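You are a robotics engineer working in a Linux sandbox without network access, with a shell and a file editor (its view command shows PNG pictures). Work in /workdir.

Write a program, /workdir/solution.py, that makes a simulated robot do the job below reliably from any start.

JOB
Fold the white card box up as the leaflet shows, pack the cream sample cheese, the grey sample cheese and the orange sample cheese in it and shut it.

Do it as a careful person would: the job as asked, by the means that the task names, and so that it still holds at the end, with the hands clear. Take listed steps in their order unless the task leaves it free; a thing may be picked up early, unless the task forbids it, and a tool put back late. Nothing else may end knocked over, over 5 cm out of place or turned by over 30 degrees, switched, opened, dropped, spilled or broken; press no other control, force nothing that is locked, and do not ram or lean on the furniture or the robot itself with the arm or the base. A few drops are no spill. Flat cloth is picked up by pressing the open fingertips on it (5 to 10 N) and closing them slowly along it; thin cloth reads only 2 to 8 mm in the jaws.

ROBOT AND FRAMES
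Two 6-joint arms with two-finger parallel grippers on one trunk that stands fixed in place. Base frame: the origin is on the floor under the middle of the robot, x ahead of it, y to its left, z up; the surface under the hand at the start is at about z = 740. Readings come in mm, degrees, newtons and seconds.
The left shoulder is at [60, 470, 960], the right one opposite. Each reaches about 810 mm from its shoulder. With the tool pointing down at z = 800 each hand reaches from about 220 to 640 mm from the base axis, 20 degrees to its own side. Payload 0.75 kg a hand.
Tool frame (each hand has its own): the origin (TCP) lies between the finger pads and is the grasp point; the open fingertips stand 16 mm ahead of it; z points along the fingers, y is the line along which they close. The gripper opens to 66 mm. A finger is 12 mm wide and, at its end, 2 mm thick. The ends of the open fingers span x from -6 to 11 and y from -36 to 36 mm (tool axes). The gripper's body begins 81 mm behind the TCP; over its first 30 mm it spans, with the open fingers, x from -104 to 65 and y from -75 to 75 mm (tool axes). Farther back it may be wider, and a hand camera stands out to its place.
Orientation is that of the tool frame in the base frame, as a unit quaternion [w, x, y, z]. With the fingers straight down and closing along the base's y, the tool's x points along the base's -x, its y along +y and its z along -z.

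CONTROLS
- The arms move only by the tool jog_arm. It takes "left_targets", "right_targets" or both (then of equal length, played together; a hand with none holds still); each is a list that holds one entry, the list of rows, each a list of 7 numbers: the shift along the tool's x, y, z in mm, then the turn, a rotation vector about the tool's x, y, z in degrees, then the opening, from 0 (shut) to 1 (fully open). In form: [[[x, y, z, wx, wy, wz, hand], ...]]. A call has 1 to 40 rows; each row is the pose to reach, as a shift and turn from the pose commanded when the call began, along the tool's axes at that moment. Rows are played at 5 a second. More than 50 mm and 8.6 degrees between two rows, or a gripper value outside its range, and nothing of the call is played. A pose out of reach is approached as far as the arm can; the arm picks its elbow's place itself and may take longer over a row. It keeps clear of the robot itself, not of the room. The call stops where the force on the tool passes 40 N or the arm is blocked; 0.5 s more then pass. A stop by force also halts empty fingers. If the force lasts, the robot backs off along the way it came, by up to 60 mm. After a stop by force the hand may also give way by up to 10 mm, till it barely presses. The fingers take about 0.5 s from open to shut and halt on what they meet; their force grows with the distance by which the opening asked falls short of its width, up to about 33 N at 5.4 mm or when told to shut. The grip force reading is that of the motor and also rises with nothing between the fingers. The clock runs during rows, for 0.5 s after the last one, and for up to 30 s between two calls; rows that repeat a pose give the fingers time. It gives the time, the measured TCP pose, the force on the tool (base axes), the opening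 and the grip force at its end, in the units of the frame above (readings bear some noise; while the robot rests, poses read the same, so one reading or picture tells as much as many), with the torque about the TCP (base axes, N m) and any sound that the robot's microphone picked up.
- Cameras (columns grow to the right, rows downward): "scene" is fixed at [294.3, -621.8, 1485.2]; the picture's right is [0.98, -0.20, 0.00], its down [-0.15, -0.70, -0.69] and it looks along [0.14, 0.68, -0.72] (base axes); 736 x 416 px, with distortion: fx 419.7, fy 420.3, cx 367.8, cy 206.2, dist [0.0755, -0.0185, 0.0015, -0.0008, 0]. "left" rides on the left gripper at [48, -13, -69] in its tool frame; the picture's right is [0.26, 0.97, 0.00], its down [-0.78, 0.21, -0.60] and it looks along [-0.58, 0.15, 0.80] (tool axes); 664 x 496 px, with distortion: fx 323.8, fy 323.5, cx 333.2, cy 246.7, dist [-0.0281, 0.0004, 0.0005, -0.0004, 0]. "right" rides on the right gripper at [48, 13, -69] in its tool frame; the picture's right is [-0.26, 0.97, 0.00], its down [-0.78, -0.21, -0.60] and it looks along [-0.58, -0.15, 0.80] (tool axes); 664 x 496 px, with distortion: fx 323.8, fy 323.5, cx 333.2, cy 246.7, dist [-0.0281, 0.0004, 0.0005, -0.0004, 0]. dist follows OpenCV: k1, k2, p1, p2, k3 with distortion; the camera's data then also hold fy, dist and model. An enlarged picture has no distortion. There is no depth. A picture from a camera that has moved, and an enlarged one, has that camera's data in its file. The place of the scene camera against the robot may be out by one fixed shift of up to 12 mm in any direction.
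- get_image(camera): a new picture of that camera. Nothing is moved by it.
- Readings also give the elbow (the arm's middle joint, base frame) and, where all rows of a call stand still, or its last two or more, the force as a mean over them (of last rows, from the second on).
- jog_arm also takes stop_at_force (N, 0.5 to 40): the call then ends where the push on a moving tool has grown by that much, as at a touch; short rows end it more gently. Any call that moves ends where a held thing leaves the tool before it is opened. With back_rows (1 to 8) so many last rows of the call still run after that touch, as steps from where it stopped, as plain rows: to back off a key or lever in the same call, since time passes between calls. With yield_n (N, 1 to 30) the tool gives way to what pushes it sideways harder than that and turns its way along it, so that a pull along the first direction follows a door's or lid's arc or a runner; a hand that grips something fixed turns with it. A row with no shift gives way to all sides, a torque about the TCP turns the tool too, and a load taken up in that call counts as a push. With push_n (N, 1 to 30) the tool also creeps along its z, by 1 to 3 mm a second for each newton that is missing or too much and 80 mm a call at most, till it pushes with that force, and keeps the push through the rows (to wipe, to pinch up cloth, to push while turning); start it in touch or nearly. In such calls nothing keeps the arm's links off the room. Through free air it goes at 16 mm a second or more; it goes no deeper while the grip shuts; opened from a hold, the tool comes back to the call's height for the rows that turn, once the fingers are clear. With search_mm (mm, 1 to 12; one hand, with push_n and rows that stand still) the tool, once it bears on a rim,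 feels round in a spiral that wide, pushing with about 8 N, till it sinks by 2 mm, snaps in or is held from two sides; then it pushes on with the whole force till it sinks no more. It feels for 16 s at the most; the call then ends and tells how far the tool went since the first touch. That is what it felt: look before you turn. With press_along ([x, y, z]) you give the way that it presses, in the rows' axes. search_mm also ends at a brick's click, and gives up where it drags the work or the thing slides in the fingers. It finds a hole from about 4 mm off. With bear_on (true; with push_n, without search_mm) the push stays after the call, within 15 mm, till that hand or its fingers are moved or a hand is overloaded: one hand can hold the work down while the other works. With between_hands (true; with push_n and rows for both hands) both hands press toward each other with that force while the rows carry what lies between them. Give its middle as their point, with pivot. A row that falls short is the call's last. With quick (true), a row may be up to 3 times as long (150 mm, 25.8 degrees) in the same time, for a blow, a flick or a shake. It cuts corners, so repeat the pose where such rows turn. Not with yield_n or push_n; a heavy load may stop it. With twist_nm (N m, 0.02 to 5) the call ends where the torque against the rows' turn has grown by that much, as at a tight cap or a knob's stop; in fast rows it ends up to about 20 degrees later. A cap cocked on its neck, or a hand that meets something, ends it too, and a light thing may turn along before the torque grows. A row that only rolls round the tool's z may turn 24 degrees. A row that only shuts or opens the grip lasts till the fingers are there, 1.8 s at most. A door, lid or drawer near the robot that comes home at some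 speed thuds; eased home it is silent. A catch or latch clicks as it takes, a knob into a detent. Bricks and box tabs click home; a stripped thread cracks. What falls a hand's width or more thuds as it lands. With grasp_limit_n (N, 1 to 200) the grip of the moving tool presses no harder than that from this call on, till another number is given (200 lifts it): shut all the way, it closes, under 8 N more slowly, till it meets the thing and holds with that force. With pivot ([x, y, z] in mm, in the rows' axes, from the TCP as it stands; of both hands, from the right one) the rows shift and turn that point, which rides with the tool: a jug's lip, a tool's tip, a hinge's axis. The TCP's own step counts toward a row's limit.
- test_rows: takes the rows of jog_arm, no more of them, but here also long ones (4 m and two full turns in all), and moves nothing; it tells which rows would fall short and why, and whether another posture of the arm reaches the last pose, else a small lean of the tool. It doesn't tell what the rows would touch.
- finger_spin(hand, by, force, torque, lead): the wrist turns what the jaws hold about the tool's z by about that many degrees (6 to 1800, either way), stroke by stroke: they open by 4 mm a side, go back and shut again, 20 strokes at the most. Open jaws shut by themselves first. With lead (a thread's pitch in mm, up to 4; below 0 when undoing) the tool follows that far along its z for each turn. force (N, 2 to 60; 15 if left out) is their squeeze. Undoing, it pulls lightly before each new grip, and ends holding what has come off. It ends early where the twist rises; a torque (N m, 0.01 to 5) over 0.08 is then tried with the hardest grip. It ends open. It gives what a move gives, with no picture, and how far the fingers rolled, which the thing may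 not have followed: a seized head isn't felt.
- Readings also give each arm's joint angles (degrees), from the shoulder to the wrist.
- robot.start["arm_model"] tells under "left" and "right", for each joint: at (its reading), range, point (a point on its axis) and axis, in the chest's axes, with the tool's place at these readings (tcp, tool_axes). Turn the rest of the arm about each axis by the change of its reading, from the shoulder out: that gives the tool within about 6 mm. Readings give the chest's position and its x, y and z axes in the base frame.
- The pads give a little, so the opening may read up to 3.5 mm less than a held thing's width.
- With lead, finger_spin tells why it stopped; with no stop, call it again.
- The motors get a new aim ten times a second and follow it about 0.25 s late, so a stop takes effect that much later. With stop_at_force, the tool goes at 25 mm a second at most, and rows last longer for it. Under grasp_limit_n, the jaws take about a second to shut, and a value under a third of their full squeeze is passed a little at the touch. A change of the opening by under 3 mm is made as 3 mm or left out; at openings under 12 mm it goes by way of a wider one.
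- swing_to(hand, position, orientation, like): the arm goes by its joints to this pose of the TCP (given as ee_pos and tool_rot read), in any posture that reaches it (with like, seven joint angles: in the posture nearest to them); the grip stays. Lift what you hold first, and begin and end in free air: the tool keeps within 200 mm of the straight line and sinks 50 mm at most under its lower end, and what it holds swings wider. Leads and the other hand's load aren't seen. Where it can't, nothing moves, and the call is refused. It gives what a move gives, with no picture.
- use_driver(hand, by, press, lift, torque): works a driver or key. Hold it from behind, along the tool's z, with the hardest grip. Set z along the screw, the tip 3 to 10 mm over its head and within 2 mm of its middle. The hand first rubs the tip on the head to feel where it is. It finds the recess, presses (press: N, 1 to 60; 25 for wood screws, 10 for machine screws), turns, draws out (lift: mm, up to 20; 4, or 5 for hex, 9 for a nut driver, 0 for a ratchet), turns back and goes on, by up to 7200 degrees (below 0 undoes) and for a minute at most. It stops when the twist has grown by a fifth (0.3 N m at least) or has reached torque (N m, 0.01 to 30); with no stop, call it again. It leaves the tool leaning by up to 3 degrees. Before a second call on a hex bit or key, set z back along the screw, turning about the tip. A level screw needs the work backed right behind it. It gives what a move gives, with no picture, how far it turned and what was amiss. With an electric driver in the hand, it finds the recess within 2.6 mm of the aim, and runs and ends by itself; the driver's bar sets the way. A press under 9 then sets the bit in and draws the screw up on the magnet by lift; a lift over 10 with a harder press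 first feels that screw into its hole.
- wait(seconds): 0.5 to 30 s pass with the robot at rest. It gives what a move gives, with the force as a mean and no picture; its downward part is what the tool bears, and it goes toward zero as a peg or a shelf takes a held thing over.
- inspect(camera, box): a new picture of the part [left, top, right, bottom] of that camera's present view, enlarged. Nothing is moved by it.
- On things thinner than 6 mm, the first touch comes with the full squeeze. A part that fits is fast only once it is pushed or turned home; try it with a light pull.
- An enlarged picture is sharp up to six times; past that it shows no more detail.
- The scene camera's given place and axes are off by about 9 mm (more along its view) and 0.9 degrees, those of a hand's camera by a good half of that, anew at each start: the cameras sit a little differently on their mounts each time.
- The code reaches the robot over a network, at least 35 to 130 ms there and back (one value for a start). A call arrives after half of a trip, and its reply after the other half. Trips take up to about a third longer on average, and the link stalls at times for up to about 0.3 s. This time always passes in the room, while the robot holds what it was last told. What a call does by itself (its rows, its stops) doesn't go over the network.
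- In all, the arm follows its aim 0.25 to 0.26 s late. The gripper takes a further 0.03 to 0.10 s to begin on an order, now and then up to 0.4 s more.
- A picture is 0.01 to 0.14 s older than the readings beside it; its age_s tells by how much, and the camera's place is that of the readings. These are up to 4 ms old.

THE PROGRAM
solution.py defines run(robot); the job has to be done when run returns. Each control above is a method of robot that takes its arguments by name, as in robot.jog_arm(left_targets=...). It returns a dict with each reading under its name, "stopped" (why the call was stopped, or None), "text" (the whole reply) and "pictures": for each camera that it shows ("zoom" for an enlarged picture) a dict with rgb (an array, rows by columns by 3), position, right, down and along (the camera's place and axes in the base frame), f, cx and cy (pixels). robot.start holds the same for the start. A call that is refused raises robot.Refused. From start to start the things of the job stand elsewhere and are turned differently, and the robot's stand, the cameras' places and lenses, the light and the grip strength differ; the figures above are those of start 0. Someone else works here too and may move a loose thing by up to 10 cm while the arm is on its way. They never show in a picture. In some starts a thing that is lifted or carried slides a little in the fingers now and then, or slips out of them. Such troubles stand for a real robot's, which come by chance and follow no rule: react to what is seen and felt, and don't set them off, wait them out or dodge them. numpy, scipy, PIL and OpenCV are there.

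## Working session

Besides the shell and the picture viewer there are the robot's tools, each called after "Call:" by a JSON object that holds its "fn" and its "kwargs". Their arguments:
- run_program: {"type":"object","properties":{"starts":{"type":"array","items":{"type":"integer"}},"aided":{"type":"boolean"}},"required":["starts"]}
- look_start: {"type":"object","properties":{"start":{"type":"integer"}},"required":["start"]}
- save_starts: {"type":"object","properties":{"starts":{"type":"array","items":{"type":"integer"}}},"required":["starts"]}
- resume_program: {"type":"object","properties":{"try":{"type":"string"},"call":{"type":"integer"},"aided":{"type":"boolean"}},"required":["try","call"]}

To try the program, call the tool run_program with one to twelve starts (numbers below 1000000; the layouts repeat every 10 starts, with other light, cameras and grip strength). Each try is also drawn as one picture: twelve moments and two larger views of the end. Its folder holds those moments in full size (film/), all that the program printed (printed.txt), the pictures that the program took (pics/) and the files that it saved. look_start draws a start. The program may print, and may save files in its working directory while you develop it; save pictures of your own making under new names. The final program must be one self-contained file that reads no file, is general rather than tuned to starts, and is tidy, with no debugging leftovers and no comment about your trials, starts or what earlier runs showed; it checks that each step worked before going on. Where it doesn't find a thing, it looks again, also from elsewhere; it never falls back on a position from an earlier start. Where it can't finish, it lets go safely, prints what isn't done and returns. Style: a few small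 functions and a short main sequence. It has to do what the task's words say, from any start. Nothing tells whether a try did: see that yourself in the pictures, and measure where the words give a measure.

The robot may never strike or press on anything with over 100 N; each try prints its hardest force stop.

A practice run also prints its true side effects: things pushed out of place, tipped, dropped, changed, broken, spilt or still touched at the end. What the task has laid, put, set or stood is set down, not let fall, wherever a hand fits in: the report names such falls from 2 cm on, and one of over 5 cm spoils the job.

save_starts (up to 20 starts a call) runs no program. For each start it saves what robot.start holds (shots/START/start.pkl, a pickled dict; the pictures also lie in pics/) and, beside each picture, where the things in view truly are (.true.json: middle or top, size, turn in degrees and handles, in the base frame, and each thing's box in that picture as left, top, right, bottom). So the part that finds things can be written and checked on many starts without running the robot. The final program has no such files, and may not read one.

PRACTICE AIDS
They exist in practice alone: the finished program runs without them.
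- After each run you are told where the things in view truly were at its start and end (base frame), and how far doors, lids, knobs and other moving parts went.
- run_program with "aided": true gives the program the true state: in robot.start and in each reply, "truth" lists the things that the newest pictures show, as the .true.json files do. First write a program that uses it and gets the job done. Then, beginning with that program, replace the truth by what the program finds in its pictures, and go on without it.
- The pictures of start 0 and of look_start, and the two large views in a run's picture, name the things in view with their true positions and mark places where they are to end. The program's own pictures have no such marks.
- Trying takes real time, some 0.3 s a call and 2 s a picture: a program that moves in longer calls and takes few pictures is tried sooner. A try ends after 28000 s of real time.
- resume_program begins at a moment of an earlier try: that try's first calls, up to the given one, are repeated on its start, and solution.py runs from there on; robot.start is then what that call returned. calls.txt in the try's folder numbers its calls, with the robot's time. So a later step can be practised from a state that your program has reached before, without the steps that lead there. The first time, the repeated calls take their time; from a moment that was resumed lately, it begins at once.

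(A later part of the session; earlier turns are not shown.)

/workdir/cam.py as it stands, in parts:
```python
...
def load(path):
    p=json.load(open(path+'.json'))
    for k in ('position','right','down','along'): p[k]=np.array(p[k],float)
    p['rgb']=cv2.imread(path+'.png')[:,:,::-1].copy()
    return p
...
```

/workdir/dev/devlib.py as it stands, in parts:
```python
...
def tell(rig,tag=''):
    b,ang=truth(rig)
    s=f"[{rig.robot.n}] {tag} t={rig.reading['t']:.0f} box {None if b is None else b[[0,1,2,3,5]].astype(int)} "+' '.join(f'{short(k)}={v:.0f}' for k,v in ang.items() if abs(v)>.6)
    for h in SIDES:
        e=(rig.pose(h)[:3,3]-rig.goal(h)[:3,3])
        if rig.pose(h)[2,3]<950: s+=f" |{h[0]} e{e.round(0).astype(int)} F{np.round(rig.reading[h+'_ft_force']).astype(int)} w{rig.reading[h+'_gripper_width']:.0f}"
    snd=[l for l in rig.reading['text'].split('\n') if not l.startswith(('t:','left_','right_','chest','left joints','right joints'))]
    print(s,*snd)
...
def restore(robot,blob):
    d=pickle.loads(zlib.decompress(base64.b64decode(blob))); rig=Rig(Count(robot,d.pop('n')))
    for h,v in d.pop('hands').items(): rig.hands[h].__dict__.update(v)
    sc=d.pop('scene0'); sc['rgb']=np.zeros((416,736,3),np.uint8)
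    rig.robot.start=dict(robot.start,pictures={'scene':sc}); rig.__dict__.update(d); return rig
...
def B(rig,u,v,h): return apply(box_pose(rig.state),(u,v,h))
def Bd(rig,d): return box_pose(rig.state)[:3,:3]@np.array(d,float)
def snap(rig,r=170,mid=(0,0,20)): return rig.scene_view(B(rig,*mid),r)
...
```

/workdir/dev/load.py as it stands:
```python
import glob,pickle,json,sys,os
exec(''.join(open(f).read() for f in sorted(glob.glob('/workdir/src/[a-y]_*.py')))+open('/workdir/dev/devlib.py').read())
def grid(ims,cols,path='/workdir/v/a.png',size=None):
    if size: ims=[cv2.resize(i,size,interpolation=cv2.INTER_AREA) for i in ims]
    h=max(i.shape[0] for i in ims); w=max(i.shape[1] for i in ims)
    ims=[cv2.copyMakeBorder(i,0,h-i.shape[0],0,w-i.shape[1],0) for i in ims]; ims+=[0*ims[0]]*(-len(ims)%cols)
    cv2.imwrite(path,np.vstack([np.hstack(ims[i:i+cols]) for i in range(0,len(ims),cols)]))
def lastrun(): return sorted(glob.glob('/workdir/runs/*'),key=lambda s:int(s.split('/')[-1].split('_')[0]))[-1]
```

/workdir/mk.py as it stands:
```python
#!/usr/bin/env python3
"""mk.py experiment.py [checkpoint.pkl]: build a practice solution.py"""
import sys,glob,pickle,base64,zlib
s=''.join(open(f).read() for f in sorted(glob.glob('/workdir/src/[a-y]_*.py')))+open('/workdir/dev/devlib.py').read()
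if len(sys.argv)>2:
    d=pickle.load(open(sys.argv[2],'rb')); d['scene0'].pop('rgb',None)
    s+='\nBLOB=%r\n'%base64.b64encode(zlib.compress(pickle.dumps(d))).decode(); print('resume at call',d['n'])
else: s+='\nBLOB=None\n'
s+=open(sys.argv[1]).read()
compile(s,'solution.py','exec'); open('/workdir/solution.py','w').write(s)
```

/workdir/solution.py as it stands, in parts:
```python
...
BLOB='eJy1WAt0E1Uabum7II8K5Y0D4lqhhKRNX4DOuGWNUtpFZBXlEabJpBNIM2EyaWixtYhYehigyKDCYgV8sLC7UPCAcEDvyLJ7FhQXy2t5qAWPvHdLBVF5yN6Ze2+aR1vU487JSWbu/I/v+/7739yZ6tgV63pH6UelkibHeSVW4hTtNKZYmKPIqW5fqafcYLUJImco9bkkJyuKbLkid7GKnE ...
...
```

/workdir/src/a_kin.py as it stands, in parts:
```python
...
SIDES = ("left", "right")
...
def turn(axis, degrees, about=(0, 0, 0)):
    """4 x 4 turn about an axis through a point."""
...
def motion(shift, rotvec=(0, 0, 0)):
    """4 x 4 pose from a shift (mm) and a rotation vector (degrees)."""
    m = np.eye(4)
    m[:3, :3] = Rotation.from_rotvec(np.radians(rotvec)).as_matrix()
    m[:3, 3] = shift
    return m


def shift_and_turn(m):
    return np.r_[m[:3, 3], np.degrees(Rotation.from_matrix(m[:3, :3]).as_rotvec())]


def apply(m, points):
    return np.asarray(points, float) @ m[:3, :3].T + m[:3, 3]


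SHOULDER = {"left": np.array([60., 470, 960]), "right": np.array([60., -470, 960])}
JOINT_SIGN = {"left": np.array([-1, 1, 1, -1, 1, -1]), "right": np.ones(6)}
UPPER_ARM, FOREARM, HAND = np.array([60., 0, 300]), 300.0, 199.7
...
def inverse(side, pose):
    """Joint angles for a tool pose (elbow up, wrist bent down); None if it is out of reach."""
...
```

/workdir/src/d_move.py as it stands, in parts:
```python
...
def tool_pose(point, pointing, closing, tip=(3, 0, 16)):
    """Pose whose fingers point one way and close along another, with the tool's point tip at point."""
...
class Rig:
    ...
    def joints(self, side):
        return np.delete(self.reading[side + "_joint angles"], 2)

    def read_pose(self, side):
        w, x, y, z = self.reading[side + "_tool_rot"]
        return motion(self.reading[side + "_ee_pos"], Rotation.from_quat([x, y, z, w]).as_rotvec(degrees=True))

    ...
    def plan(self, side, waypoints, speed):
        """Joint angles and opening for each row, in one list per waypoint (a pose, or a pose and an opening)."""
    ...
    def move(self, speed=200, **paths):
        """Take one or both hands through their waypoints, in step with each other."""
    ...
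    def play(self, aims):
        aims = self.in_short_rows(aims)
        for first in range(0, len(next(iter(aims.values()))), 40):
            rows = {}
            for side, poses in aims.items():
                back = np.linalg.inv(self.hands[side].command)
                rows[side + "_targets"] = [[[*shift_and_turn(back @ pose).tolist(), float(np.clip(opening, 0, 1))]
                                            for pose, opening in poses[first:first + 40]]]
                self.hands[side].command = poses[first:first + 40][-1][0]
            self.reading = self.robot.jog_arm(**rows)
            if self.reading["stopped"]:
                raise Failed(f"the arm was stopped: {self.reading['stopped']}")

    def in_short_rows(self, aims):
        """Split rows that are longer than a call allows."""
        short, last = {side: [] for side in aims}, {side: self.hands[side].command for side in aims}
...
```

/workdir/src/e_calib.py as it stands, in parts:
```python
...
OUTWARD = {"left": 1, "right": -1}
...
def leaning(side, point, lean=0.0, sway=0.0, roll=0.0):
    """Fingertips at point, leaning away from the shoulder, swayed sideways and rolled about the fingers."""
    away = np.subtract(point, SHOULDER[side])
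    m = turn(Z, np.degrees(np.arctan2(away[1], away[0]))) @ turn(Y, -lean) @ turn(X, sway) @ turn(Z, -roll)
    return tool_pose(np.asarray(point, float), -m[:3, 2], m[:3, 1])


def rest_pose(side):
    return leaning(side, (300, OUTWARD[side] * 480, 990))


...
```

Call:
{"fn": "resume_program", "kwargs": {"try": "006_start0", "call": 34, "aided": true}}

```text
start 0: the program crashed; ended at 72 s after 10 calls; force stops 1, the hardest at 40 N; side effects: sample pack back is still touched; picture: runs/007_start0/film.png
truly, at the start (base frame, mm): white card box middle [449.0, 17.0, 741.0], turned 172.0 degrees; cream sample cheese middle [337.0, 265.0, 759.0], turned 144.0 degrees; white card box inside top [448.0, 15.0, 743.0], turned 172.0 degrees; grey sample cheese middle [674.0, 209.0, 758.0], turned 148.0 degrees; orange sample cheese middle [491.0, 255.0, 757.0], turned -140.0 degrees; white card box right back ear middle [334.0, -74.0, 741.0], turned to 0.0 degrees (shut 90.0, open 0.0); white card box back wall middle [434.0, -89.0, 741.0], turned to -0.0 degrees (shut 90.0, open 0.0); white card box right side middle [348.0, 31.0, 741.0], turned to -0.0 degrees (shut 90.0, open 0.0); white card box right lid wing middle [330.0, -179.0, 741.0], turned to 0.0 degrees (shut 90.0, open 0.0); white card box lid middle [420.0, -189.0, 741.0], turned to 0.0 degrees (shut 90.0, open 0.0); white card box left back ear middle [534.0, -102.0, 741.0], turned to 0.0 degrees (shut 90.0, open 0.0); white card box inner wall middle [471.0, 177.0, 741.0], turned to 0.0 degrees (shut 90.0, open 0.0); white card box right front ear middle [363.0, 137.0, 741.0], turned to -0.0 degrees (shut 90.0, open 0.0); white card box left lid wing middle [510.0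, -204.0, 741.0], turned to 0.0 degrees (shut 90.0, open 0.0); white card box wall top middle [467.0, 149.0, 741.0], turned to -0.0 degrees (shut 90.0, open 0.0); white card box left side middle [549.0, 3.0, 741.0], turned to -0.0 degrees (shut 90.0, open 0.0)
truly, at the end (base frame, mm): white card box middle [402.0, -22.0, 741.0], turned 175.0 degrees; cream sample cheese middle [337.0, 265.0, 759.0], turned 144.0 degrees; white card box inside top [402.0, -23.0, 743.0], turned 175.0 degrees; grey sample cheese middle [674.0, 209.0, 758.0], turned 148.0 degrees; orange sample cheese middle [491.0, 255.0, 757.0], turned -140.0 degrees; white card box back wall middle [393.0, -128.0, 741.0], turned to -0.0 degrees (shut 90.0, open 0.0); white card box right back ear middle [293.0, -119.0, 742.0], turned to 0.3 degrees (shut 90.0, open 0.0); white card box left back ear middle [494.0, -135.0, 742.0], turned to 0.3 degrees (shut 90.0, open 0.0); white card box lid middle [385.0, -228.0, 741.0], turned to 0.0 degrees (shut 90.0, open 0.0); white card box right side middle [301.0, -14.0, 742.0], turned to 0.1 degrees (shut 90.0, open 0.0); white card box right lid wing middle [294.0, -224.0, 742.0], turned to 0.1 degrees (shut 90.0, open 0.0); white card box left lid wing middle [476.0, -239.0, 742.0], turned to 0.1 degrees (shut 90.0, open 0.0); white card box left side middle [503.0, -30.0, 742.0], turned to 0.3 degrees (shut 90.0, open 0.0); white card box lid flap middle [378.0, -324.0, 742.0], turned to -0.0 degrees (shut 90.0, open 0.0); white card box front wall middle [410.0, 84.0, 742.0], turned to 0.0 degrees (shut 90.0, open 0.0); white card box right front ear middle [310.0, 94.0, 742.0], turned to 0.0 degrees (shut 90.0, open 0.0)
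truly, parts that move: white card box right back ear turns from 90 (shut) to 0 (open) degrees: 0 at the start, 0 to 0.3 on the way, 0.3 at the end; white card box back wall turns from 90 (shut) to 0 (open) degrees: -0 at the start, -0 to 0.1 on the way, -0 at the end; white card box right side turns from 90 (shut) to 0 (open) degrees: -0 at the start, -0 to 0.1 on the way, 0.1 at the end; white card box right lid wing turns from 90 (shut) to 0 (open) degrees: 0 at the start, 0 to 0.1 on the way, 0.1 at the end; white card box lid turns from 90 (shut) to 0 (open) degrees: 0 at the start, 0 to 0 on the way, 0 at the end; white card box left back ear turns from 90 (shut) to 0 (open) degrees: 0 at the start, 0 to 0.3 on the way, 0.3 at the end; white card box inner wall turns from 90 (shut) to 0 (open) degrees: 0 at the start, 0 to 0 on the way, 0 at the end; white card box right front ear turns from 90 (shut) to 0 (open) degrees: -0 at the start, -0 to -0 on the way, 0 at the end
[35] above t=63 box [449  17 741   0  -8]  |r e[-1  0 -3] F[1 1 3] w66
[36] press 3 t=64 box [449  17 742   0  -8]  |r e[-1  1  1] F[-1 -2  7] w66
[37] press 0 t=64 box [449  17 741   0  -8]  |r e[-1  1  4] F[-4 -6 11] w66
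[38] press -4 t=65 box [450  18 741   0  -8]  |r e[1 2 8] F[-3 -4 13] w66
[39] press -8 t=66 box [450  19 741   0  -8]  |r e[ 1  2 12] F[-11 -12  20] w66
[40] press -12 t=67 box [452  20 741   0  -8]  |r e[ 2  4 16] F[-12 -13  21] w66
[41] dragged t=69 box [403 -20 741   0  -5]  |r e[ 9 10 16] F[8 9 4] w66
[42] up t=70 box [400 -23 741   0  -5]  |r e[-1 -1  0] F[ 0 -1 -6] w66
located [402.02 -20.06 741.5    0.     0.    -4.22] (np.float64(1.0), 297)
checkpoint drag call 43
Traceback (most recent call last):
  File "solution.py", line 628, in run
    rig.move(right=[hold('right',0,-100,30,30),hold('right',0,-100,-8,30)]); tell(rig,'hold')
    ~~~~~~~~^^^^^^^^^^^^^^^^^^^^^^^^^^^^^^^^^^^^^^^^^^^^^^^^^^^^^^^^^^^^^^^
  File "solution.py", line 448, in move
    self.play({side: self.aims(side, track[1:]) for side, track in tracks.items()})
    ~~~~~~~~~^^^^^^^^^^^^^^^^^^^^^^^^^^^^^^^^^^^^^^^^^^^^^^^^^^^^^^^^^^^^^^^^^^^^^^
  File "solution.py", line 470, in play
    raise Failed(f"the arm was stopped: {self.reading['stopped']}")
<run_path>.Failed: the arm was stopped: stopped in row 4 (right hand): the force on the tool passed its limit at 40 N (the readings are from after the stop); the commanded pose is now the measured one
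```

```bash
cd /workdir; python3 - <<'E'
s=open('src/d_move.py').read()
s=s.replace('''            if self.reading["stopped"]:
                raise''','''            if self.reading["stopped"]:
                for side in aims:
                    hand = self.hands[side]
                    hand.command, hand.q, hand.lag = self.read_pose(side), self.joints(side), np.zeros(6)
                raise''')
open('src/d_move.py','w').write(s)
E
cat > dev/e4.py <<'E'
def run(robot):
    rig=restore(robot,BLOB)
    def hold(h,u,v,z,lean): 
        p=B(rig,u,v,z); return leaning(h,p,lean)
    rig.move(right=[hold('right',0,-100,15,30)]); rig.move(speed=40,right=[hold('right',0,-100,-3,30)]); tell(rig,'hold')
    def push(a,r=38):
        a=np.radians(a); p=B(rig,-76.5-r*np.cos(a)-1.5*np.sin(a),40,r*np.sin(a)-1.5*np.cos(a))
        return tool_pose(p,Bd(rig,(1,-.3,-.8)),Bd(rig,(-1,0,-1)),tip=(3,33.3,16))
    rig.move(left=[motion((-40,0,100))@push(0),motion((-30,0,-6))@push(0)]); tell(rig,'before')
    rig.move(speed=40,left=[motion((-6,0,-3))@push(0)]); tell(rig,'under'); snap(rig)
    for top in (30,60,90,120):
        rig.move(speed=60,left=[push(a) for a in range(max(10,top-60),top+1,10)]); tell(rig,f'fold {top}')
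        if top==90: snap(rig)
        rig.move(speed=80,left=[push(a) for a in range(top,max(10,top-60)-1,-10)]); tell(rig,'back')
    for i in range(3):
        rig.reading=rig.robot.wait(seconds=4); tell(rig,'wait')
    snap(rig)
E
./mk.py dev/e4.py runs/007_start0/ck_drag.pkl; tail -4 runs/007_start0/calls.txt
```

```text
resume at call 43
41 68.6 s jog_arm
42 69.8 s jog_arm
43 69.9 s inspect
44 71.9 s jog_arm
```

Call:
{"fn": "resume_program", "kwargs": {"try": "007_start0", "call": 43, "aided": true}}

```text
start 0: the program ran to its end; ended at 116 s after 19 calls; force stops 0; side effects: sample pack is still touched; sample pack back is still touched; picture: runs/008_start0/film.png
truly, at the start (base frame, mm): white card box middle [449.0, 17.0, 741.0], turned 172.0 degrees; cream sample cheese middle [337.0, 265.0, 759.0], turned 144.0 degrees; white card box inside top [448.0, 15.0, 743.0], turned 172.0 degrees; grey sample cheese middle [674.0, 209.0, 758.0], turned 148.0 degrees; orange sample cheese middle [491.0, 255.0, 757.0], turned -140.0 degrees; white card box right back ear middle [334.0, -74.0, 741.0], turned to 0.0 degrees (shut 90.0, open 0.0); white card box back wall middle [434.0, -89.0, 741.0], turned to -0.0 degrees (shut 90.0, open 0.0); white card box right side middle [348.0, 31.0, 741.0], turned to -0.0 degrees (shut 90.0, open 0.0); white card box right lid wing middle [330.0, -179.0, 741.0], turned to 0.0 degrees (shut 90.0, open 0.0); white card box lid middle [420.0, -189.0, 741.0], turned to 0.0 degrees (shut 90.0, open 0.0); white card box left back ear middle [534.0, -102.0, 741.0], turned to 0.0 degrees (shut 90.0, open 0.0); white card box inner wall middle [471.0, 177.0, 741.0], turned to 0.0 degrees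 (shut 90.0, open 0.0); white card box right front ear middle [363.0, 137.0, 741.0], turned to -0.0 degrees (shut 90.0, open 0.0); white card box left lid wing middle [510.0, -204.0, 741.0], turned to 0.0 degrees (shut 90.0, open 0.0); white card box wall top middle [467.0, 149.0, 741.0], turned to -0.0 degrees (shut 90.0, open 0.0); white card box left side middle [549.0, 3.0, 741.0], turned to -0.0 degrees (shut 90.0, open 0.0)
truly, at the end (base frame, mm): white card box middle [404.0, -19.0, 741.0], turned 176.0 degrees; cream sample cheese middle [337.0, 265.0, 759.0], turned 144.0 degrees; grey sample cheese middle [674.0, 209.0, 758.0], turned 148.0 degrees; orange sample cheese middle [491.0, 255.0, 757.0], turned -140.0 degrees; white card box back wall middle [396.0, -125.0, 741.0], turned to -0.0 degrees (shut 90.0, open 0.0); white card box right back ear middle [295.0, -117.0, 742.0], turned to 0.2 degrees (shut 90.0, open 0.0); white card box lid middle [389.0, -225.0, 742.0], turned to 0.2 degrees (shut 90.0, open 0.0); white card box left back ear middle [497.0, -132.0, 742.0], turned to 0.2 degrees (shut 90.0, open 0.0); white card box right lid wing middle [298.0, -222.0, 742.0], turned to 0.1 degrees (shut 90.0, open 0.0); white card box left lid wing middle [479.0, -235.0, 742.0], turned to 0.1 degrees (shut 90.0, open 0.0); white card box right side middle [303.0, -11.0, 742.0], turned to 0.1 degrees (shut 90.0, open 0.0); white card box left side middle [505.0, -26.0, 742.0], turned to 0.3 degrees (shut 90.0, open 0.0); white card box right front ear middle [311.0, 96.0, 742.0], turned to 0.0 degrees (shut 90.0, open 0.0); white card box front wall middle [412.0, 87.0, 742.0], turned to -0.0 degrees (shut 90.0, open 0.0); white card box lid flap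 middle [382.0, -321.0, 742.0], turned to -0.0 degrees (shut 90.0, open 0.0); white card box wall top middle [414.0, 115.0, 742.0], turned to 0.0 degrees (shut 90.0, open 0.0)
truly, parts that move: white card box right back ear turns from 90 (shut) to 0 (open) degrees: 0 at the start, 0 to 0.3 on the way, 0.2 at the end; white card box back wall turns from 90 (shut) to 0 (open) degrees: -0 at the start, -0 to 0.1 on the way, -0 at the end; white card box right side turns from 90 (shut) to 0 (open) degrees: -0 at the start, -0 to 0.1 on the way, 0.1 at the end; white card box right lid wing turns from 90 (shut) to 0 (open) degrees: 0 at the start, 0 to 0.1 on the way, 0.1 at the end; white card box lid turns from 90 (shut) to 0 (open) degrees: 0 at the start, 0 to 0.2 on the way, 0.2 at the end; white card box left back ear turns from 90 (shut) to 0 (open) degrees: 0 at the start, 0 to 0.3 on the way, 0.2 at the end; white card box inner wall turns from 90 (shut) to 0 (open) degrees: 0 at the start, 0 to 0 on the way, 0 at the end; white card box right front ear turns from 90 (shut) to 0 (open) degrees: -0 at the start, -0 to -0 on the way, 0 at the end
[45] hold t=72 box [402 -20 741   0  -4]  |r e[3 1 8] F[ -8 -10  18] w66
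[47] before t=86 box [403 -19 741   0  -4]  |l e[-10  -2  80] F[-1  0  4] w66 |r e[4 2 8] F[-6 -6 15] w66 left hand out of reach, approached as far as the arm can: row 21 (row 21: the arm would meet the robot's body; short by 12.0 mm and 0.0 degrees)
[48] under t=87 box [403 -19 741   0  -4]  |l e[-11   2  76] F[-2  7  1] w66 |r e[4 2 8] F[-5 -7 14] w66
[50] fold 30 t=88 box [403 -19 741   0  -4]  |l e[-11  -1  80] F[-1  1 -6] w66 |r e[4 2 8] F[-5 -5 15] w66
[51] back t=90 box [403 -19 741   0  -4]  |l e[-9 -3 83] F[2 0 5] w66 |r e[4 2 8] F[-6 -6 14] w66
[52] fold 60 t=92 box [403 -19 741   0  -4]  |l e[-11  -2  80] F[-1  0 -6] w66 |r e[5 3 8] F[-6 -5 15] w66
[53] back t=93 box [403 -19 741   0  -4]  |l e[-9  3 79] F[ 1 -1  5] w66 |r e[5 3 8] F[-5 -5 15] w66
[54] fold 90 t=96 box [403 -19 741   0  -4]  |l e[-9 -2 85] F[-2  5 -2] w66 |r e[5 3 8] F[-6 -5 14] w66
[56] back t=98 box [404 -19 741   0  -4]  |l e[-10   3  79] F[ 1 -2  4] w66 |r e[5 3 8] F[-4 -5 15] w66
[57] fold 120 t=100 box [404 -19 741   0  -4]  |l e[-10   1  78] F[-5  9  2] w66 |r e[5 3 8] F[-5 -5 15] w66
[58] back t=102 box [404 -19 741   0  -4]  |l e[-10   1  83] F[ 2 -8 -1] w66 |r e[5 3 8] F[-4 -4 15] w66
[59] wait t=107 box [404 -19 741   0  -4]  |l e[-10   2  82] F[ 1 -7 -1] w66 |r e[5 3 8] F[-4 -5 14] w66
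[60] wait t=111 box [404 -19 741   0  -4]  |l e[-10   2  82] F[ 2 -4 -1] w66 |r e[5 3 8] F[-4 -4 14] w66
[61] wait t=116 box [404 -19 741   0  -4]  |l e[-11   2  82] F[ 1 -4 -1] w66 |r e[5 3 9] F[-3 -4 13] w66
```

```bash
cd /workdir; cat > dev/e5.py <<'E'
import re
def run(robot):
    rig=restore(robot,BLOB)
    def test(h,poses):
        back=np.linalg.inv(rig.hands[h].command)
        try: r=robot.test_rows(**{h+'_targets':[[[*shift_and_turn(back@p).tolist(),1.] for p in poses]]})
        except robot.Refused as e: return 'refused '+str(e)
        return r['text']
    def first(h,poses):
        t=test(h,poses); m=re.search(r'row (\d+)',t); return (int(m.group(1))-1,t) if m else (None,t)
    h='left'; t0=time.time()
    for y in (200,60):
      for x in (100,160,200,240,280):
        zs=np.arange(960,640,-10.); i,t=first(h,[tool_pose(np.array([x,y,z]),-Z,Y) for z in zs]); print('down',x,y,None if i is None else zs[i], t[:150] if x==100 else '')
    for name,cl in (('cam up',Y),('chisel',-X-Z),('chisel2',X+Z)):
      for el in (30,45,60,75,90):
        xs=np.arange(440,150,-8.); d=np.array([np.cos(np.radians(el)),-.2,-np.sin(np.radians(el))])
        P=[tool_pose(np.array([x,60,742]),d,cl,tip=(3,0 if name=='cam up' else 33*np.sign(-cl[0]),16)) for x in xs]
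        i,t=first(h,[motion((0,0,150))@P[0]]+P); print(name,el,None if i is None else xs[i-1],re.findall(r'\(row \d+: ([^;]*)',t)[:1])
    print(t,time.time()-t0)
E
./mk.py dev/e5.py runs/007_start0/ck_drag.pkl
```

```text
resume at call 43
```

Call:
{"fn": "resume_program", "kwargs": {"try": "007_start0", "call": 43, "aided": true}}

```text
start 0: the program ran to its end; ended at 72 s after 25 calls; force stops 0; side effects: none; picture: runs/009_start0/film.png
truly, at the start (base frame, mm): white card box middle [449.0, 17.0, 741.0], turned 172.0 degrees; cream sample cheese middle [337.0, 265.0, 759.0], turned 144.0 degrees; white card box inside top [448.0, 15.0, 743.0], turned 172.0 degrees; grey sample cheese middle [674.0, 209.0, 758.0], turned 148.0 degrees; orange sample cheese middle [491.0, 255.0, 757.0], turned -140.0 degrees; white card box right back ear middle [334.0, -74.0, 741.0], turned to 0.0 degrees (shut 90.0, open 0.0); white card box back wall middle [434.0, -89.0, 741.0], turned to -0.0 degrees (shut 90.0, open 0.0); white card box right side middle [348.0, 31.0, 741.0], turned to -0.0 degrees (shut 90.0, open 0.0); white card box right lid wing middle [330.0, -179.0, 741.0], turned to 0.0 degrees (shut 90.0, open 0.0); white card box lid middle [420.0, -189.0, 741.0], turned to 0.0 degrees (shut 90.0, open 0.0); white card box left back ear middle [534.0, -102.0, 741.0], turned to 0.0 degrees (shut 90.0, open 0.0); white card box inner wall middle [471.0, 177.0, 741.0], turned to 0.0 degrees (shut 90.0, open 0.0); white card box right front ear middle [363.0, 137.0, 741.0], turned to -0.0 degrees (shut 90.0, open 0.0); white card box left lid wing middle [510.0, -204.0, 741.0], turned to 0.0 degrees (shut 90.0, open 0.0); white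 card box wall top middle [467.0, 149.0, 741.0], turned to -0.0 degrees (shut 90.0, open 0.0); white card box left side middle [549.0, 3.0, 741.0], turned to -0.0 degrees (shut 90.0, open 0.0)
truly, at the end (base frame, mm): white card box middle [400.0, -23.0, 741.0], turned 175.0 degrees; cream sample cheese middle [337.0, 265.0, 759.0], turned 144.0 degrees; white card box inside top [400.0, -25.0, 743.0], turned 175.0 degrees; grey sample cheese middle [674.0, 209.0, 758.0], turned 148.0 degrees; orange sample cheese middle [491.0, 255.0, 757.0], turned -140.0 degrees; white card box back wall middle [391.0, -129.0, 742.0], turned to 0.0 degrees (shut 90.0, open 0.0); white card box right back ear middle [291.0, -121.0, 742.0], turned to 0.3 degrees (shut 90.0, open 0.0); white card box lid middle [383.0, -230.0, 742.0], turned to -0.0 degrees (shut 90.0, open 0.0); white card box left back ear middle [492.0, -137.0, 742.0], turned to 0.3 degrees (shut 90.0, open 0.0); white card box right side middle [299.0, -15.0, 742.0], turned to 0.1 degrees (shut 90.0, open 0.0); white card box right lid wing middle [292.0, -226.0, 742.0], turned to 0.1 degrees (shut 90.0, open 0.0); white card box left side middle [501.0, -31.0, 742.0], turned to 0.3 degrees (shut 90.0, open 0.0); white card box left lid wing middle [474.0, -240.0, 742.0], turned to 0.1 degrees (shut 90.0, open 0.0); white card box front wall middle [408.0, 83.0, 742.0], turned to 0.0 degrees (shut 90.0, open 0.0); white card box lid flap middle [376.0, -326.0, 741.0], turned to -0.0 degrees (shut 90.0, open 0.0); white card box right front ear middle [308.0, 92.0, 742.0], turned to 0.0 degrees (shut 90.0, open 0.0)
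truly, parts that move: white card box right back ear turns from 90 (shut) to 0 (open) degrees: 0 at the start, 0 to 0.3 on the way, 0.3 at the end; white card box back wall turns from 90 (shut) to 0 (open) degrees: -0 at the start, -0 to -0 on the way, 0 at the end; white card box right side turns from 90 (shut) to 0 (open) degrees: -0 at the start, -0 to 0.1 on the way, 0.1 at the end; white card box right lid wing turns from 90 (shut) to 0 (open) degrees: 0 at the start, 0 to 0.1 on the way, 0.1 at the end; white card box lid turns from 90 (shut) to 0 (open) degrees: 0 at the start, 0 to 0 on the way, -0 at the end; white card box left back ear turns from 90 (shut) to 0 (open) degrees: 0 at the start, 0 to 0.3 on the way, 0.3 at the end; white card box inner wall turns from 90 (shut) to 0 (open) degrees: 0 at the start, 0 to 0 on the way, 0 at the end; white card box right front ear turns from 90 (shut) to 0 (open) degrees: -0 at the start, -0 to -0 on the way, 0 at the end
down 100 200 830.0 left hand would fall short: row 14, 15, 16, 17, 18, 19, 20, 21, 22, 23, 24, 25, 26, 27, 28, 29, 30, 31, 32 (row 14: the arm would meet the robot's bod
down 160 200 830.0 
down 200 200 770.0 
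down 240 200 730.0 
down 280 200 None 
down 100 60 830.0 left hand would fall short: row 14, 15, 16, 17, 18, 19, 20, 21, 22, 23, 24, 25, 26, 27, 28, 29, 30, 31, 32 (row 14: the arm would meet the robot's bod
down 160 60 830.0 
down 200 60 770.0 
down 240 60 690.0 
down 280 60 None 
cam up 30 368.0 ["the arm would meet the robot's body"]
cam up 45 312.0 ["the arm would meet the robot's body"]
cam up 60 272.0 ["the arm would meet the robot's body"]
cam up 75 256.0 ["the arm would meet the robot's body"]
cam up 90 224.0 ["the arm would meet the robot's body"]
chisel 30 152.0 ['joint 6 at its end (1 is at the shoulder)']
chisel 45 440.0 ['joint 6 at its end (1 is at the shoulder)']
chisel 60 384.0 ['joint 6 at its end (1 is at the shoulder)']
chisel 75 240.0 ["the arm would meet the robot's body"]
chisel 90 216.0 ["the arm would meet the robot's body"]
chisel2 30 328.0 ["the arm would meet the robot's body"]
chisel2 45 280.0 ["the arm would meet the robot's body"]
chisel2 60 264.0 ["the arm would meet the robot's body"]
chisel2 75 240.0 ["the arm would meet the robot's body"]
chisel2 90 216.0 ["the arm would meet the robot's body"]
left hand would fall short: row 30, 31, 32, 33, 34, 35, 36, 37, 38 (row 30: the arm would meet the robot's body; short by 8.0 mm and 0.0 degrees; no clear posture reaches the last pose from here) 10.398641109466553
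```

```bash
cd /workdir; python3 - <<'E'
s=open('src/d_move.py').read()
s=s.replace('''            if self.reading["stopped"]:
''','''            if self.reading["stopped"] or "out of reach" in self.reading["text"]:
''').replace('''{self.reading['stopped']}")''','''{self.reading['stopped'] or self.reading['text'][-250:]}")''')
open('src/d_move.py','w').write(s)
s=open('dev/e4.py').read()
s=s.replace("Bd(rig,(1,-.3,-.8)),Bd(rig,(-1,0,-1)),tip=(3,33.3,16)","Bd(rig,(.45,-.2,-.9)),Bd(rig,(1,0,.5)),tip=(3,-33.3,16)").replace("motion((-40,0,100))@push(0),motion((-30,0,-6))@push(0)","motion((-20,0,100))@push(0),motion((-20,0,-6))@push(0)")
open('dev/e4.py','w').write(s)
E
./mk.py dev/e4.py runs/007_start0/ck_drag.pkl
```

```text
resume at call 43
```

Call:
{"fn": "resume_program", "kwargs": {"try": "007_start0", "call": 43, "aided": true}}

```text
start 0: the program crashed; ended at 77 s after 3 calls; force stops 0; side effects: sample pack is still touched; sample pack back is still touched; picture: runs/010_start0/film.png
truly, at the start (base frame, mm): white card box middle [449.0, 17.0, 741.0], turned 172.0 degrees; cream sample cheese middle [337.0, 265.0, 759.0], turned 144.0 degrees; white card box inside top [448.0, 15.0, 743.0], turned 172.0 degrees; grey sample cheese middle [674.0, 209.0, 758.0], turned 148.0 degrees; orange sample cheese middle [491.0, 255.0, 757.0], turned -140.0 degrees; white card box right back ear middle [334.0, -74.0, 741.0], turned to 0.0 degrees (shut 90.0, open 0.0); white card box back wall middle [434.0, -89.0, 741.0], turned to -0.0 degrees (shut 90.0, open 0.0); white card box right side middle [348.0, 31.0, 741.0], turned to -0.0 degrees (shut 90.0, open 0.0); white card box right lid wing middle [330.0, -179.0, 741.0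], turned to 0.0 degrees (shut 90.0, open 0.0); white card box lid middle [420.0, -189.0, 741.0], turned to 0.0 degrees (shut 90.0, open 0.0); white card box left back ear middle [534.0, -102.0, 741.0], turned to 0.0 degrees (shut 90.0, open 0.0); white card box inner wall middle [471.0, 177.0, 741.0], turned to 0.0 degrees (shut 90.0, open 0.0); white card box right front ear middle [363.0, 137.0, 741.0], turned to -0.0 degrees (shut 90.0, open 0.0); white card box left lid wing middle [510.0, -204.0, 741.0], turned to 0.0 degrees (shut 90.0, open 0.0); white card box wall top middle [467.0, 149.0, 741.0], turned to -0.0 degrees (shut 90.0, open 0.0); white card box left side middle [549.0, 3.0, 741.0], turned to -0.0 degrees (shut 90.0, open 0.0)
truly, at the end (base frame, mm): white card box middle [402.0, -20.0, 741.0], turned 176.0 degrees; cream sample cheese middle [337.0, 265.0, 759.0], turned 144.0 degrees; white card box inside top [402.0, -22.0, 743.0], turned 176.0 degrees; grey sample cheese middle [674.0, 209.0, 758.0], turned 148.0 degrees; orange sample cheese middle [491.0, 255.0, 757.0], turned -140.0 degrees; white card box back wall middle [395.0, -126.0, 741.0], turned to -0.0 degrees (shut 90.0, open 0.0); white card box right side middle [301.0, -13.0, 742.0], turned to 0.1 degrees (shut 90.0, open 0.0); white card box right front ear middle [309.0, 95.0, 742.0], turned to 0.0 degrees (shut 90.0, open 0.0); white card box right back ear middle [294.0, -118.0, 742.0], turned to 0.3 degrees (shut 90.0, open 0.0); white card box lid middle [387.0, -227.0, 742.0], turned to 0.2 degrees (shut 90.0, open 0.0); white card box left back ear middle [495.0, -133.0, 742.0], turned to 0.3 degrees (shut 90.0, open 0.0); white card box right lid wing middle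 [296.0, -223.0, 742.0], turned to 0.1 degrees (shut 90.0, open 0.0); white card box left lid wing middle [478.0, -236.0, 742.0], turned to 0.1 degrees (shut 90.0, open 0.0); white card box front wall middle [410.0, 86.0, 742.0], turned to -0.0 degrees (shut 90.0, open 0.0); white card box left side middle [503.0, -27.0, 742.0], turned to 0.3 degrees (shut 90.0, open 0.0); white card box wall top middle [412.0, 114.0, 742.0], turned to 0.0 degrees (shut 90.0, open 0.0)
truly, parts that move: white card box right back ear turns from 90 (shut) to 0 (open) degrees: 0 at the start, 0 to 0.3 on the way, 0.3 at the end; white card box back wall turns from 90 (shut) to 0 (open) degrees: -0 at the start, -0 to -0 on the way, -0 at the end; white card box right side turns from 90 (shut) to 0 (open) degrees: -0 at the start, -0 to 0.1 on the way, 0.1 at the end; white card box right lid wing turns from 90 (shut) to 0 (open) degrees: 0 at the start, 0 to 0.1 on the way, 0.1 at the end; white card box lid turns from 90 (shut) to 0 (open) degrees: 0 at the start, 0 to 0.2 on the way, 0.2 at the end; white card box left back ear turns from 90 (shut) to 0 (open) degrees: 0 at the start, 0 to 0.3 on the way, 0.3 at the end; white card box inner wall turns from 90 (shut) to 0 (open) degrees: 0 at the start, 0 to 0 on the way, 0 at the end; white card box right front ear turns from 90 (shut) to 0 (open) degrees: -0 at the start, -0 to -0 on the way, 0 at the end
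[45] hold t=72 box [402 -20 741   0  -4]  |r e[3 1 8] F[ -8 -10  18] w66
Traceback (most recent call last):
  File "solution.py", line 624, in run
    rig.move(left=[motion((-20,0,100))@push(0),motion((-20,0,-6))@push(0)]); tell(rig,'before')
    ~~~~~~~~^^^^^^^^^^^^^^^^^^^^^^^^^^^^^^^^^^^^^^^^^^^^^^^^^^^^^^^^^^^^^^^
  File "solution.py", line 448, in move
    self.play({side: self.aims(side, track[1:]) for side, track in tracks.items()})
    ~~~~~~~~~^^^^^^^^^^^^^^^^^^^^^^^^^^^^^^^^^^^^^^^^^^^^^^^^^^^^^^^^^^^^^^^^^^^^^^
  File "solution.py", line 473, in play
    raise Failed(f"the arm was stopped: {self.reading['stopped'] or self.reading['text'][-250:]}")
<run_path>.Failed: the arm was stopped: es: [46.5, 32.6, 0.0, 113.2, -2.5, 4.4, 0.1]
right_elbow: [206.2, -315.9, 1180.9]
left joints allow a turn about the tool's z of: [0.0, -160.0]
chest position: [-0.2, -0.0, 960.0]
chest axes: [[1.0, 0.0, 0.0003], [0.0, 1.0, 0.0], [-0.0003, 0.0, 1.0]]
```

```bash
cd /workdir; cat > dev/t8.py <<'E'
exec(open('/workdir/dev/load.py').read())
class R: start={}; Refused=Exception
d=pickle.load(open('runs/007_start0/ck_drag.pkl','rb')); rig=restore(R(),base64.b64encode(zlib.compress(pickle.dumps(d))))
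def push(a,r=38):
    a=np.radians(a); p=B(rig,-76.5-r*np.cos(a)-1.5*np.sin(a),40,r*np.sin(a)-1.5*np.cos(a))
    return tool_pose(p,Bd(rig,(.45,-.2,-.9)),Bd(rig,(1,0,.5)),tip=(3,-33.3,16))
for l in rig.plan('left',[motion((-20,0,100))@push(0),motion((-20,0,-6))@push(0),push(90)],200): print(np.array(l)[::2].round(0))
E
python3 dev/t8.py
```

```text
[[  7. -21. 123.  -3.  77.   3.  66.]
 [ 21. -21. 126.  -5.  70.   7.  66.]
 [ 35. -17. 127.  -9.  63.  10.  66.]
 [ 46. -11. 126. -14.  57.  12.  66.]
 [ 55.  -4. 122. -19.  51.  12.  66.]
 [ 61.   4. 117. -24.  47.  10.  66.]
 [ 66.  12. 111. -28.  43.   6.  66.]
 [ 69.  20. 103. -32.  40.  -1.  66.]]
[[ 71.  28. 100. -37.  34.   0.  66.]
 [ 71.  37. 101. -47.  27.  13.  66.]]
[[ 68.  36.  99. -43.  28.   6.  66.]
 [ 64.  35.  94. -34.  31.  -8.  66.]]
```

```bash
cd /workdir; cat > dev/body.py <<'E'

from scipy.spatial import cKDTree
def _box(lo,hi,st=7):
    g=np.stack(np.meshgrid(*[np.linspace(a,b,max(2,int((b-a)/st)+2)) for a,b in zip(lo,hi)]),-1).reshape(-1,3)
    return g[((g==lo)|(g==hi)).any(1)]
_BODY=np.vstack([_box((-20,-75,-100),(20,75,-68)),_box((-38,-22,-130),(20,22,-80)),_box((-62,-10,-125),(-38,10,-105)),
  apply(motion((-88,0,-110),(0,27,0)),_box((-23,-25,-14),(23,25,14))),_box((20,-22,-92),(60,22,-68)),_box((-30,-28,-225),(25,28,-130),10)])
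def finger_pts(opening,s):
    P=[]
    for d in list(np.arange(0,20,1.5))+list(np.arange(20,75,3)):
        yi=opening/2+.3+d*.085; yo=opening/2+2+min(d,50)*.40+max(0,min(d,70)-50)*.2; hw=5.3+min(d,62)*.38; c=3-3*d/70
        ring=_box((c-hw,yi,0),(c+hw,yo,0),3)[:,:2]; ring=np.unique(ring,axis=0)
        ring=ring[(abs(abs(ring[:,0]-c)-hw)<1e-6)|(abs(ring[:,1]-yi)<1e-6)|(abs(ring[:,1]-yo)<1e-6)]
        P+=[(x,s*y,16-d) for x,y in ring]
    return np.vstack([np.array(P),_box((-20,opening/2+6,-70),(20,opening/2+26,-56))*[1,s,1]])
_FC={}
def fingers(opening):
    k=round(opening)
    if k not in _FC: _FC[k]=[finger_pts(k,s) for s in (1,-1)]
    return _FC[k]
def arm_pts(side,q):
    q=q*JOINT_SIGN[side]; e=motion(SHOULDER[side])@turn(Z,q[0])@turn(Y,q[1])@motion(UPPER_ARM)@turn(Y,q[2]-90)
    return np.vstack([apply(e,_FA),apply(e@turn(X,q[3]),_FB)])
_FA=_box((-25,-40,-25),(200,40,25),15); _FB=_box((200,-35,-22),(320,35,22),12)
def hand_parts(side,pose,opening):
    q=inverse(side,pose); f=fingers(opening)
    return {'f+':apply(pose,f[0]),'f-':apply(pose,f[1]),'body':apply(pose,_BODY),'arm':arm_pts(side,q) if q is not None else apply(pose,_BODY[:1])}
def gap(A,B_): return cKDTree(np.vstack(list(A.values()))).query(np.vstack(list(B_.values())))[0].min()
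def stand_gap(A):
    P=np.vstack(list(A.values())); return np.hypot(np.maximum(P[:,0]-185,0),np.maximum(P[:,2]-815,0)).min()
E
cat dev/body.py > dev/e5.py; cat >> dev/e5.py <<'E'
import re
def run(robot):
    rig=restore(robot,BLOB); rng=np.random.default_rng(0); out=[]
    def rows(h,poses,g):
        back=np.linalg.inv(rig.hands[h].command); return [[[*shift_and_turn(back@p).tolist(),g/66] for p in poses]]
    n=0
    while n<50:
        P={}
        for h in SIDES:
            e=leaning(h,(400+rng.uniform(-40,40),rng.uniform(-30,30)-OUTWARD[h]*20,780+rng.uniform(0,60)),rng.uniform(0,35),rng.uniform(-30,30),rng.uniform(-100,100))
            P[h]=[motion((0,OUTWARD[h]*d,0))@e for d in np.linspace(170,0,35)]
        if any(inverse(h,p) is None or inverse(h,p)[4]<15 for h in SIDES for p in P[h]): continue
        g=rng.choice([0,66.]); n+=1
        t=robot.test_rows(left_targets=rows('left',P['left'],g),right_targets=rows('right',P['right'],g))['text']
        m=re.findall(r'\(row (\d+): ([^;]*)',t)
        if not m: continue
        i,why=min((int(a)-1,b) for a,b in m); H={h:hand_parts(h,P[h][i],g) for h in SIDES}
        d=min((cKDTree(a).query(b)[0].min().round(),ka,kb) for ka,a in H['left'].items() for kb,b in H['right'].items())
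        out.append((why[-14:],i,int(g),int(d[0]),d[1],d[2],int(min(stand_gap(H[h]) for h in SIDES))))
    n=0
    while n<25:
        h='left'; e=leaning(h,(200,rng.uniform(0,150),rng.uniform(745,790)),rng.uniform(0,45),rng.uniform(-30,40),rng.uniform(-100,100))
        P=[motion((d,0,0))@e for d in np.linspace(170,0,35)]
        if any(inverse(h,p) is None or inverse(h,p)[4]<15 for p in P): continue
        n+=1; t=robot.test_rows(left_targets=rows(h,P,66),right_targets=rows('right',[rest_pose('right')]*35,66))['text']; m=re.findall(r'\(row (\d+): ([^;]*)',t)
        if m: i=int(m[0][0])-1; out.append((m[0][1][-8:],i,int(stand_gap(hand_parts(h,P[i],66)))))
    for o in sorted(out): print(*o,end='; ')
E
./mk.py dev/e5.py runs/007_start0/ck_drag.pkl
```

```text
resume at call 43
```

Call:
{"fn": "resume_program", "kwargs": {"try": "007_start0", "call": 43, "aided": true}}

```text
start 0: the program ran to its end; ended at 79 s after 75 calls; force stops 0; side effects: none; picture: runs/011_start0/film.png
truly, at the start (base frame, mm): white card box middle [449.0, 17.0, 741.0], turned 172.0 degrees; cream sample cheese middle [337.0, 265.0, 759.0], turned 144.0 degrees; white card box inside top [448.0, 15.0, 743.0], turned 172.0 degrees; grey sample cheese middle [674.0, 209.0, 758.0], turned 148.0 degrees; orange sample cheese middle [491.0, 255.0, 757.0], turned -140.0 degrees; white card box right back ear middle [334.0, -74.0, 741.0], turned to 0.0 degrees (shut 90.0, open 0.0); white card box back wall middle [434.0, -89.0, 741.0], turned to -0.0 degrees (shut 90.0, open 0.0); white card box right side middle [348.0, 31.0, 741.0], turned to -0.0 degrees (shut 90.0, open 0.0); white card box right lid wing middle [330.0, -179.0, 741.0], turned to 0.0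 degrees (shut 90.0, open 0.0); white card box lid middle [420.0, -189.0, 741.0], turned to 0.0 degrees (shut 90.0, open 0.0); white card box left back ear middle [534.0, -102.0, 741.0], turned to 0.0 degrees (shut 90.0, open 0.0); white card box inner wall middle [471.0, 177.0, 741.0], turned to 0.0 degrees (shut 90.0, open 0.0); white card box right front ear middle [363.0, 137.0, 741.0], turned to -0.0 degrees (shut 90.0, open 0.0); white card box left lid wing middle [510.0, -204.0, 741.0], turned to 0.0 degrees (shut 90.0, open 0.0); white card box wall top middle [467.0, 149.0, 741.0], turned to -0.0 degrees (shut 90.0, open 0.0); white card box left side middle [549.0, 3.0, 741.0], turned to -0.0 degrees (shut 90.0, open 0.0)
truly, at the end (base frame, mm): white card box middle [400.0, -23.0, 741.0], turned 175.0 degrees; cream sample cheese middle [337.0, 265.0, 759.0], turned 144.0 degrees; white card box inside top [400.0, -25.0, 743.0], turned 175.0 degrees; grey sample cheese middle [674.0, 209.0, 758.0], turned 148.0 degrees; orange sample cheese middle [491.0, 255.0, 757.0], turned -140.0 degrees; white card box back wall middle [391.0, -129.0, 742.0], turned to 0.0 degrees (shut 90.0, open 0.0); white card box right back ear middle [291.0, -121.0, 742.0], turned to 0.3 degrees (shut 90.0, open 0.0); white card box lid middle [383.0, -230.0, 742.0], turned to -0.0 degrees (shut 90.0, open 0.0); white card box left back ear middle [492.0, -137.0, 742.0], turned to 0.3 degrees (shut 90.0, open 0.0); white card box right side middle [299.0, -15.0, 742.0], turned to 0.1 degrees (shut 90.0, open 0.0); white card box right lid wing middle [292.0, -226.0, 742.0], turned to 0.1 degrees (shut 90.0, open 0.0); white card box left side middle [501.0, -31.0, 742.0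], turned to 0.3 degrees (shut 90.0, open 0.0); white card box left lid wing middle [474.0, -240.0, 742.0], turned to 0.1 degrees (shut 90.0, open 0.0); white card box front wall middle [408.0, 83.0, 742.0], turned to 0.0 degrees (shut 90.0, open 0.0); white card box lid flap middle [376.0, -326.0, 741.0], turned to -0.0 degrees (shut 90.0, open 0.0); white card box right front ear middle [308.0, 92.0, 742.0], turned to 0.0 degrees (shut 90.0, open 0.0)
truly, parts that move: white card box right back ear turns from 90 (shut) to 0 (open) degrees: 0 at the start, 0 to 0.3 on the way, 0.3 at the end; white card box back wall turns from 90 (shut) to 0 (open) degrees: -0 at the start, -0 to -0 on the way, 0 at the end; white card box right side turns from 90 (shut) to 0 (open) degrees: -0 at the start, -0 to 0.1 on the way, 0.1 at the end; white card box right lid wing turns from 90 (shut) to 0 (open) degrees: 0 at the start, 0 to 0.1 on the way, 0.1 at the end; white card box lid turns from 90 (shut) to 0 (open) degrees: 0 at the start, 0 to 0 on the way, -0 at the end; white card box left back ear turns from 90 (shut) to 0 (open) degrees: 0 at the start, 0 to 0.3 on the way, 0.3 at the end; white card box inner wall turns from 90 (shut) to 0 (open) degrees: 0 at the start, 0 to 0 on the way, 0 at the end; white card box right front ear turns from 90 (shut) to 0 (open) degrees: -0 at the start, -0 to -0 on the way, 0 at the end
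 the other arm 21 66 3 body body 143;  the other arm 22 66 1 body body 125;  the other arm 23 66 0 body f- 96;  the other arm 24 66 0 f+ body 156;  the other arm 25 66 0 body f+ 97;  the other arm 25 66 1 body body 98;  the other arm 26 0 1 body body 86;  the other arm 26 66 0 body body 140;  the other arm 32 66 0 body f+ 116;  the other arm 32 66 0 f+ f- 93; t's body 14 0; t's body 14 0; t's body 14 0; t's body 14 0; t's body 15 0; t's body 17 0; t's body 17 0; t's body 18 1; t's body 22 0; t's body 22 4; t's body 24 0; t's body 25 0; t's body 26 0; t's body 26 0; t's body 27 0; t's body 28 0; t's body 30 0; t's body 30 0; t's body 31 0; t's body 32 0; t's body 33 0; t's body 33 0; t's body 34 0;
```

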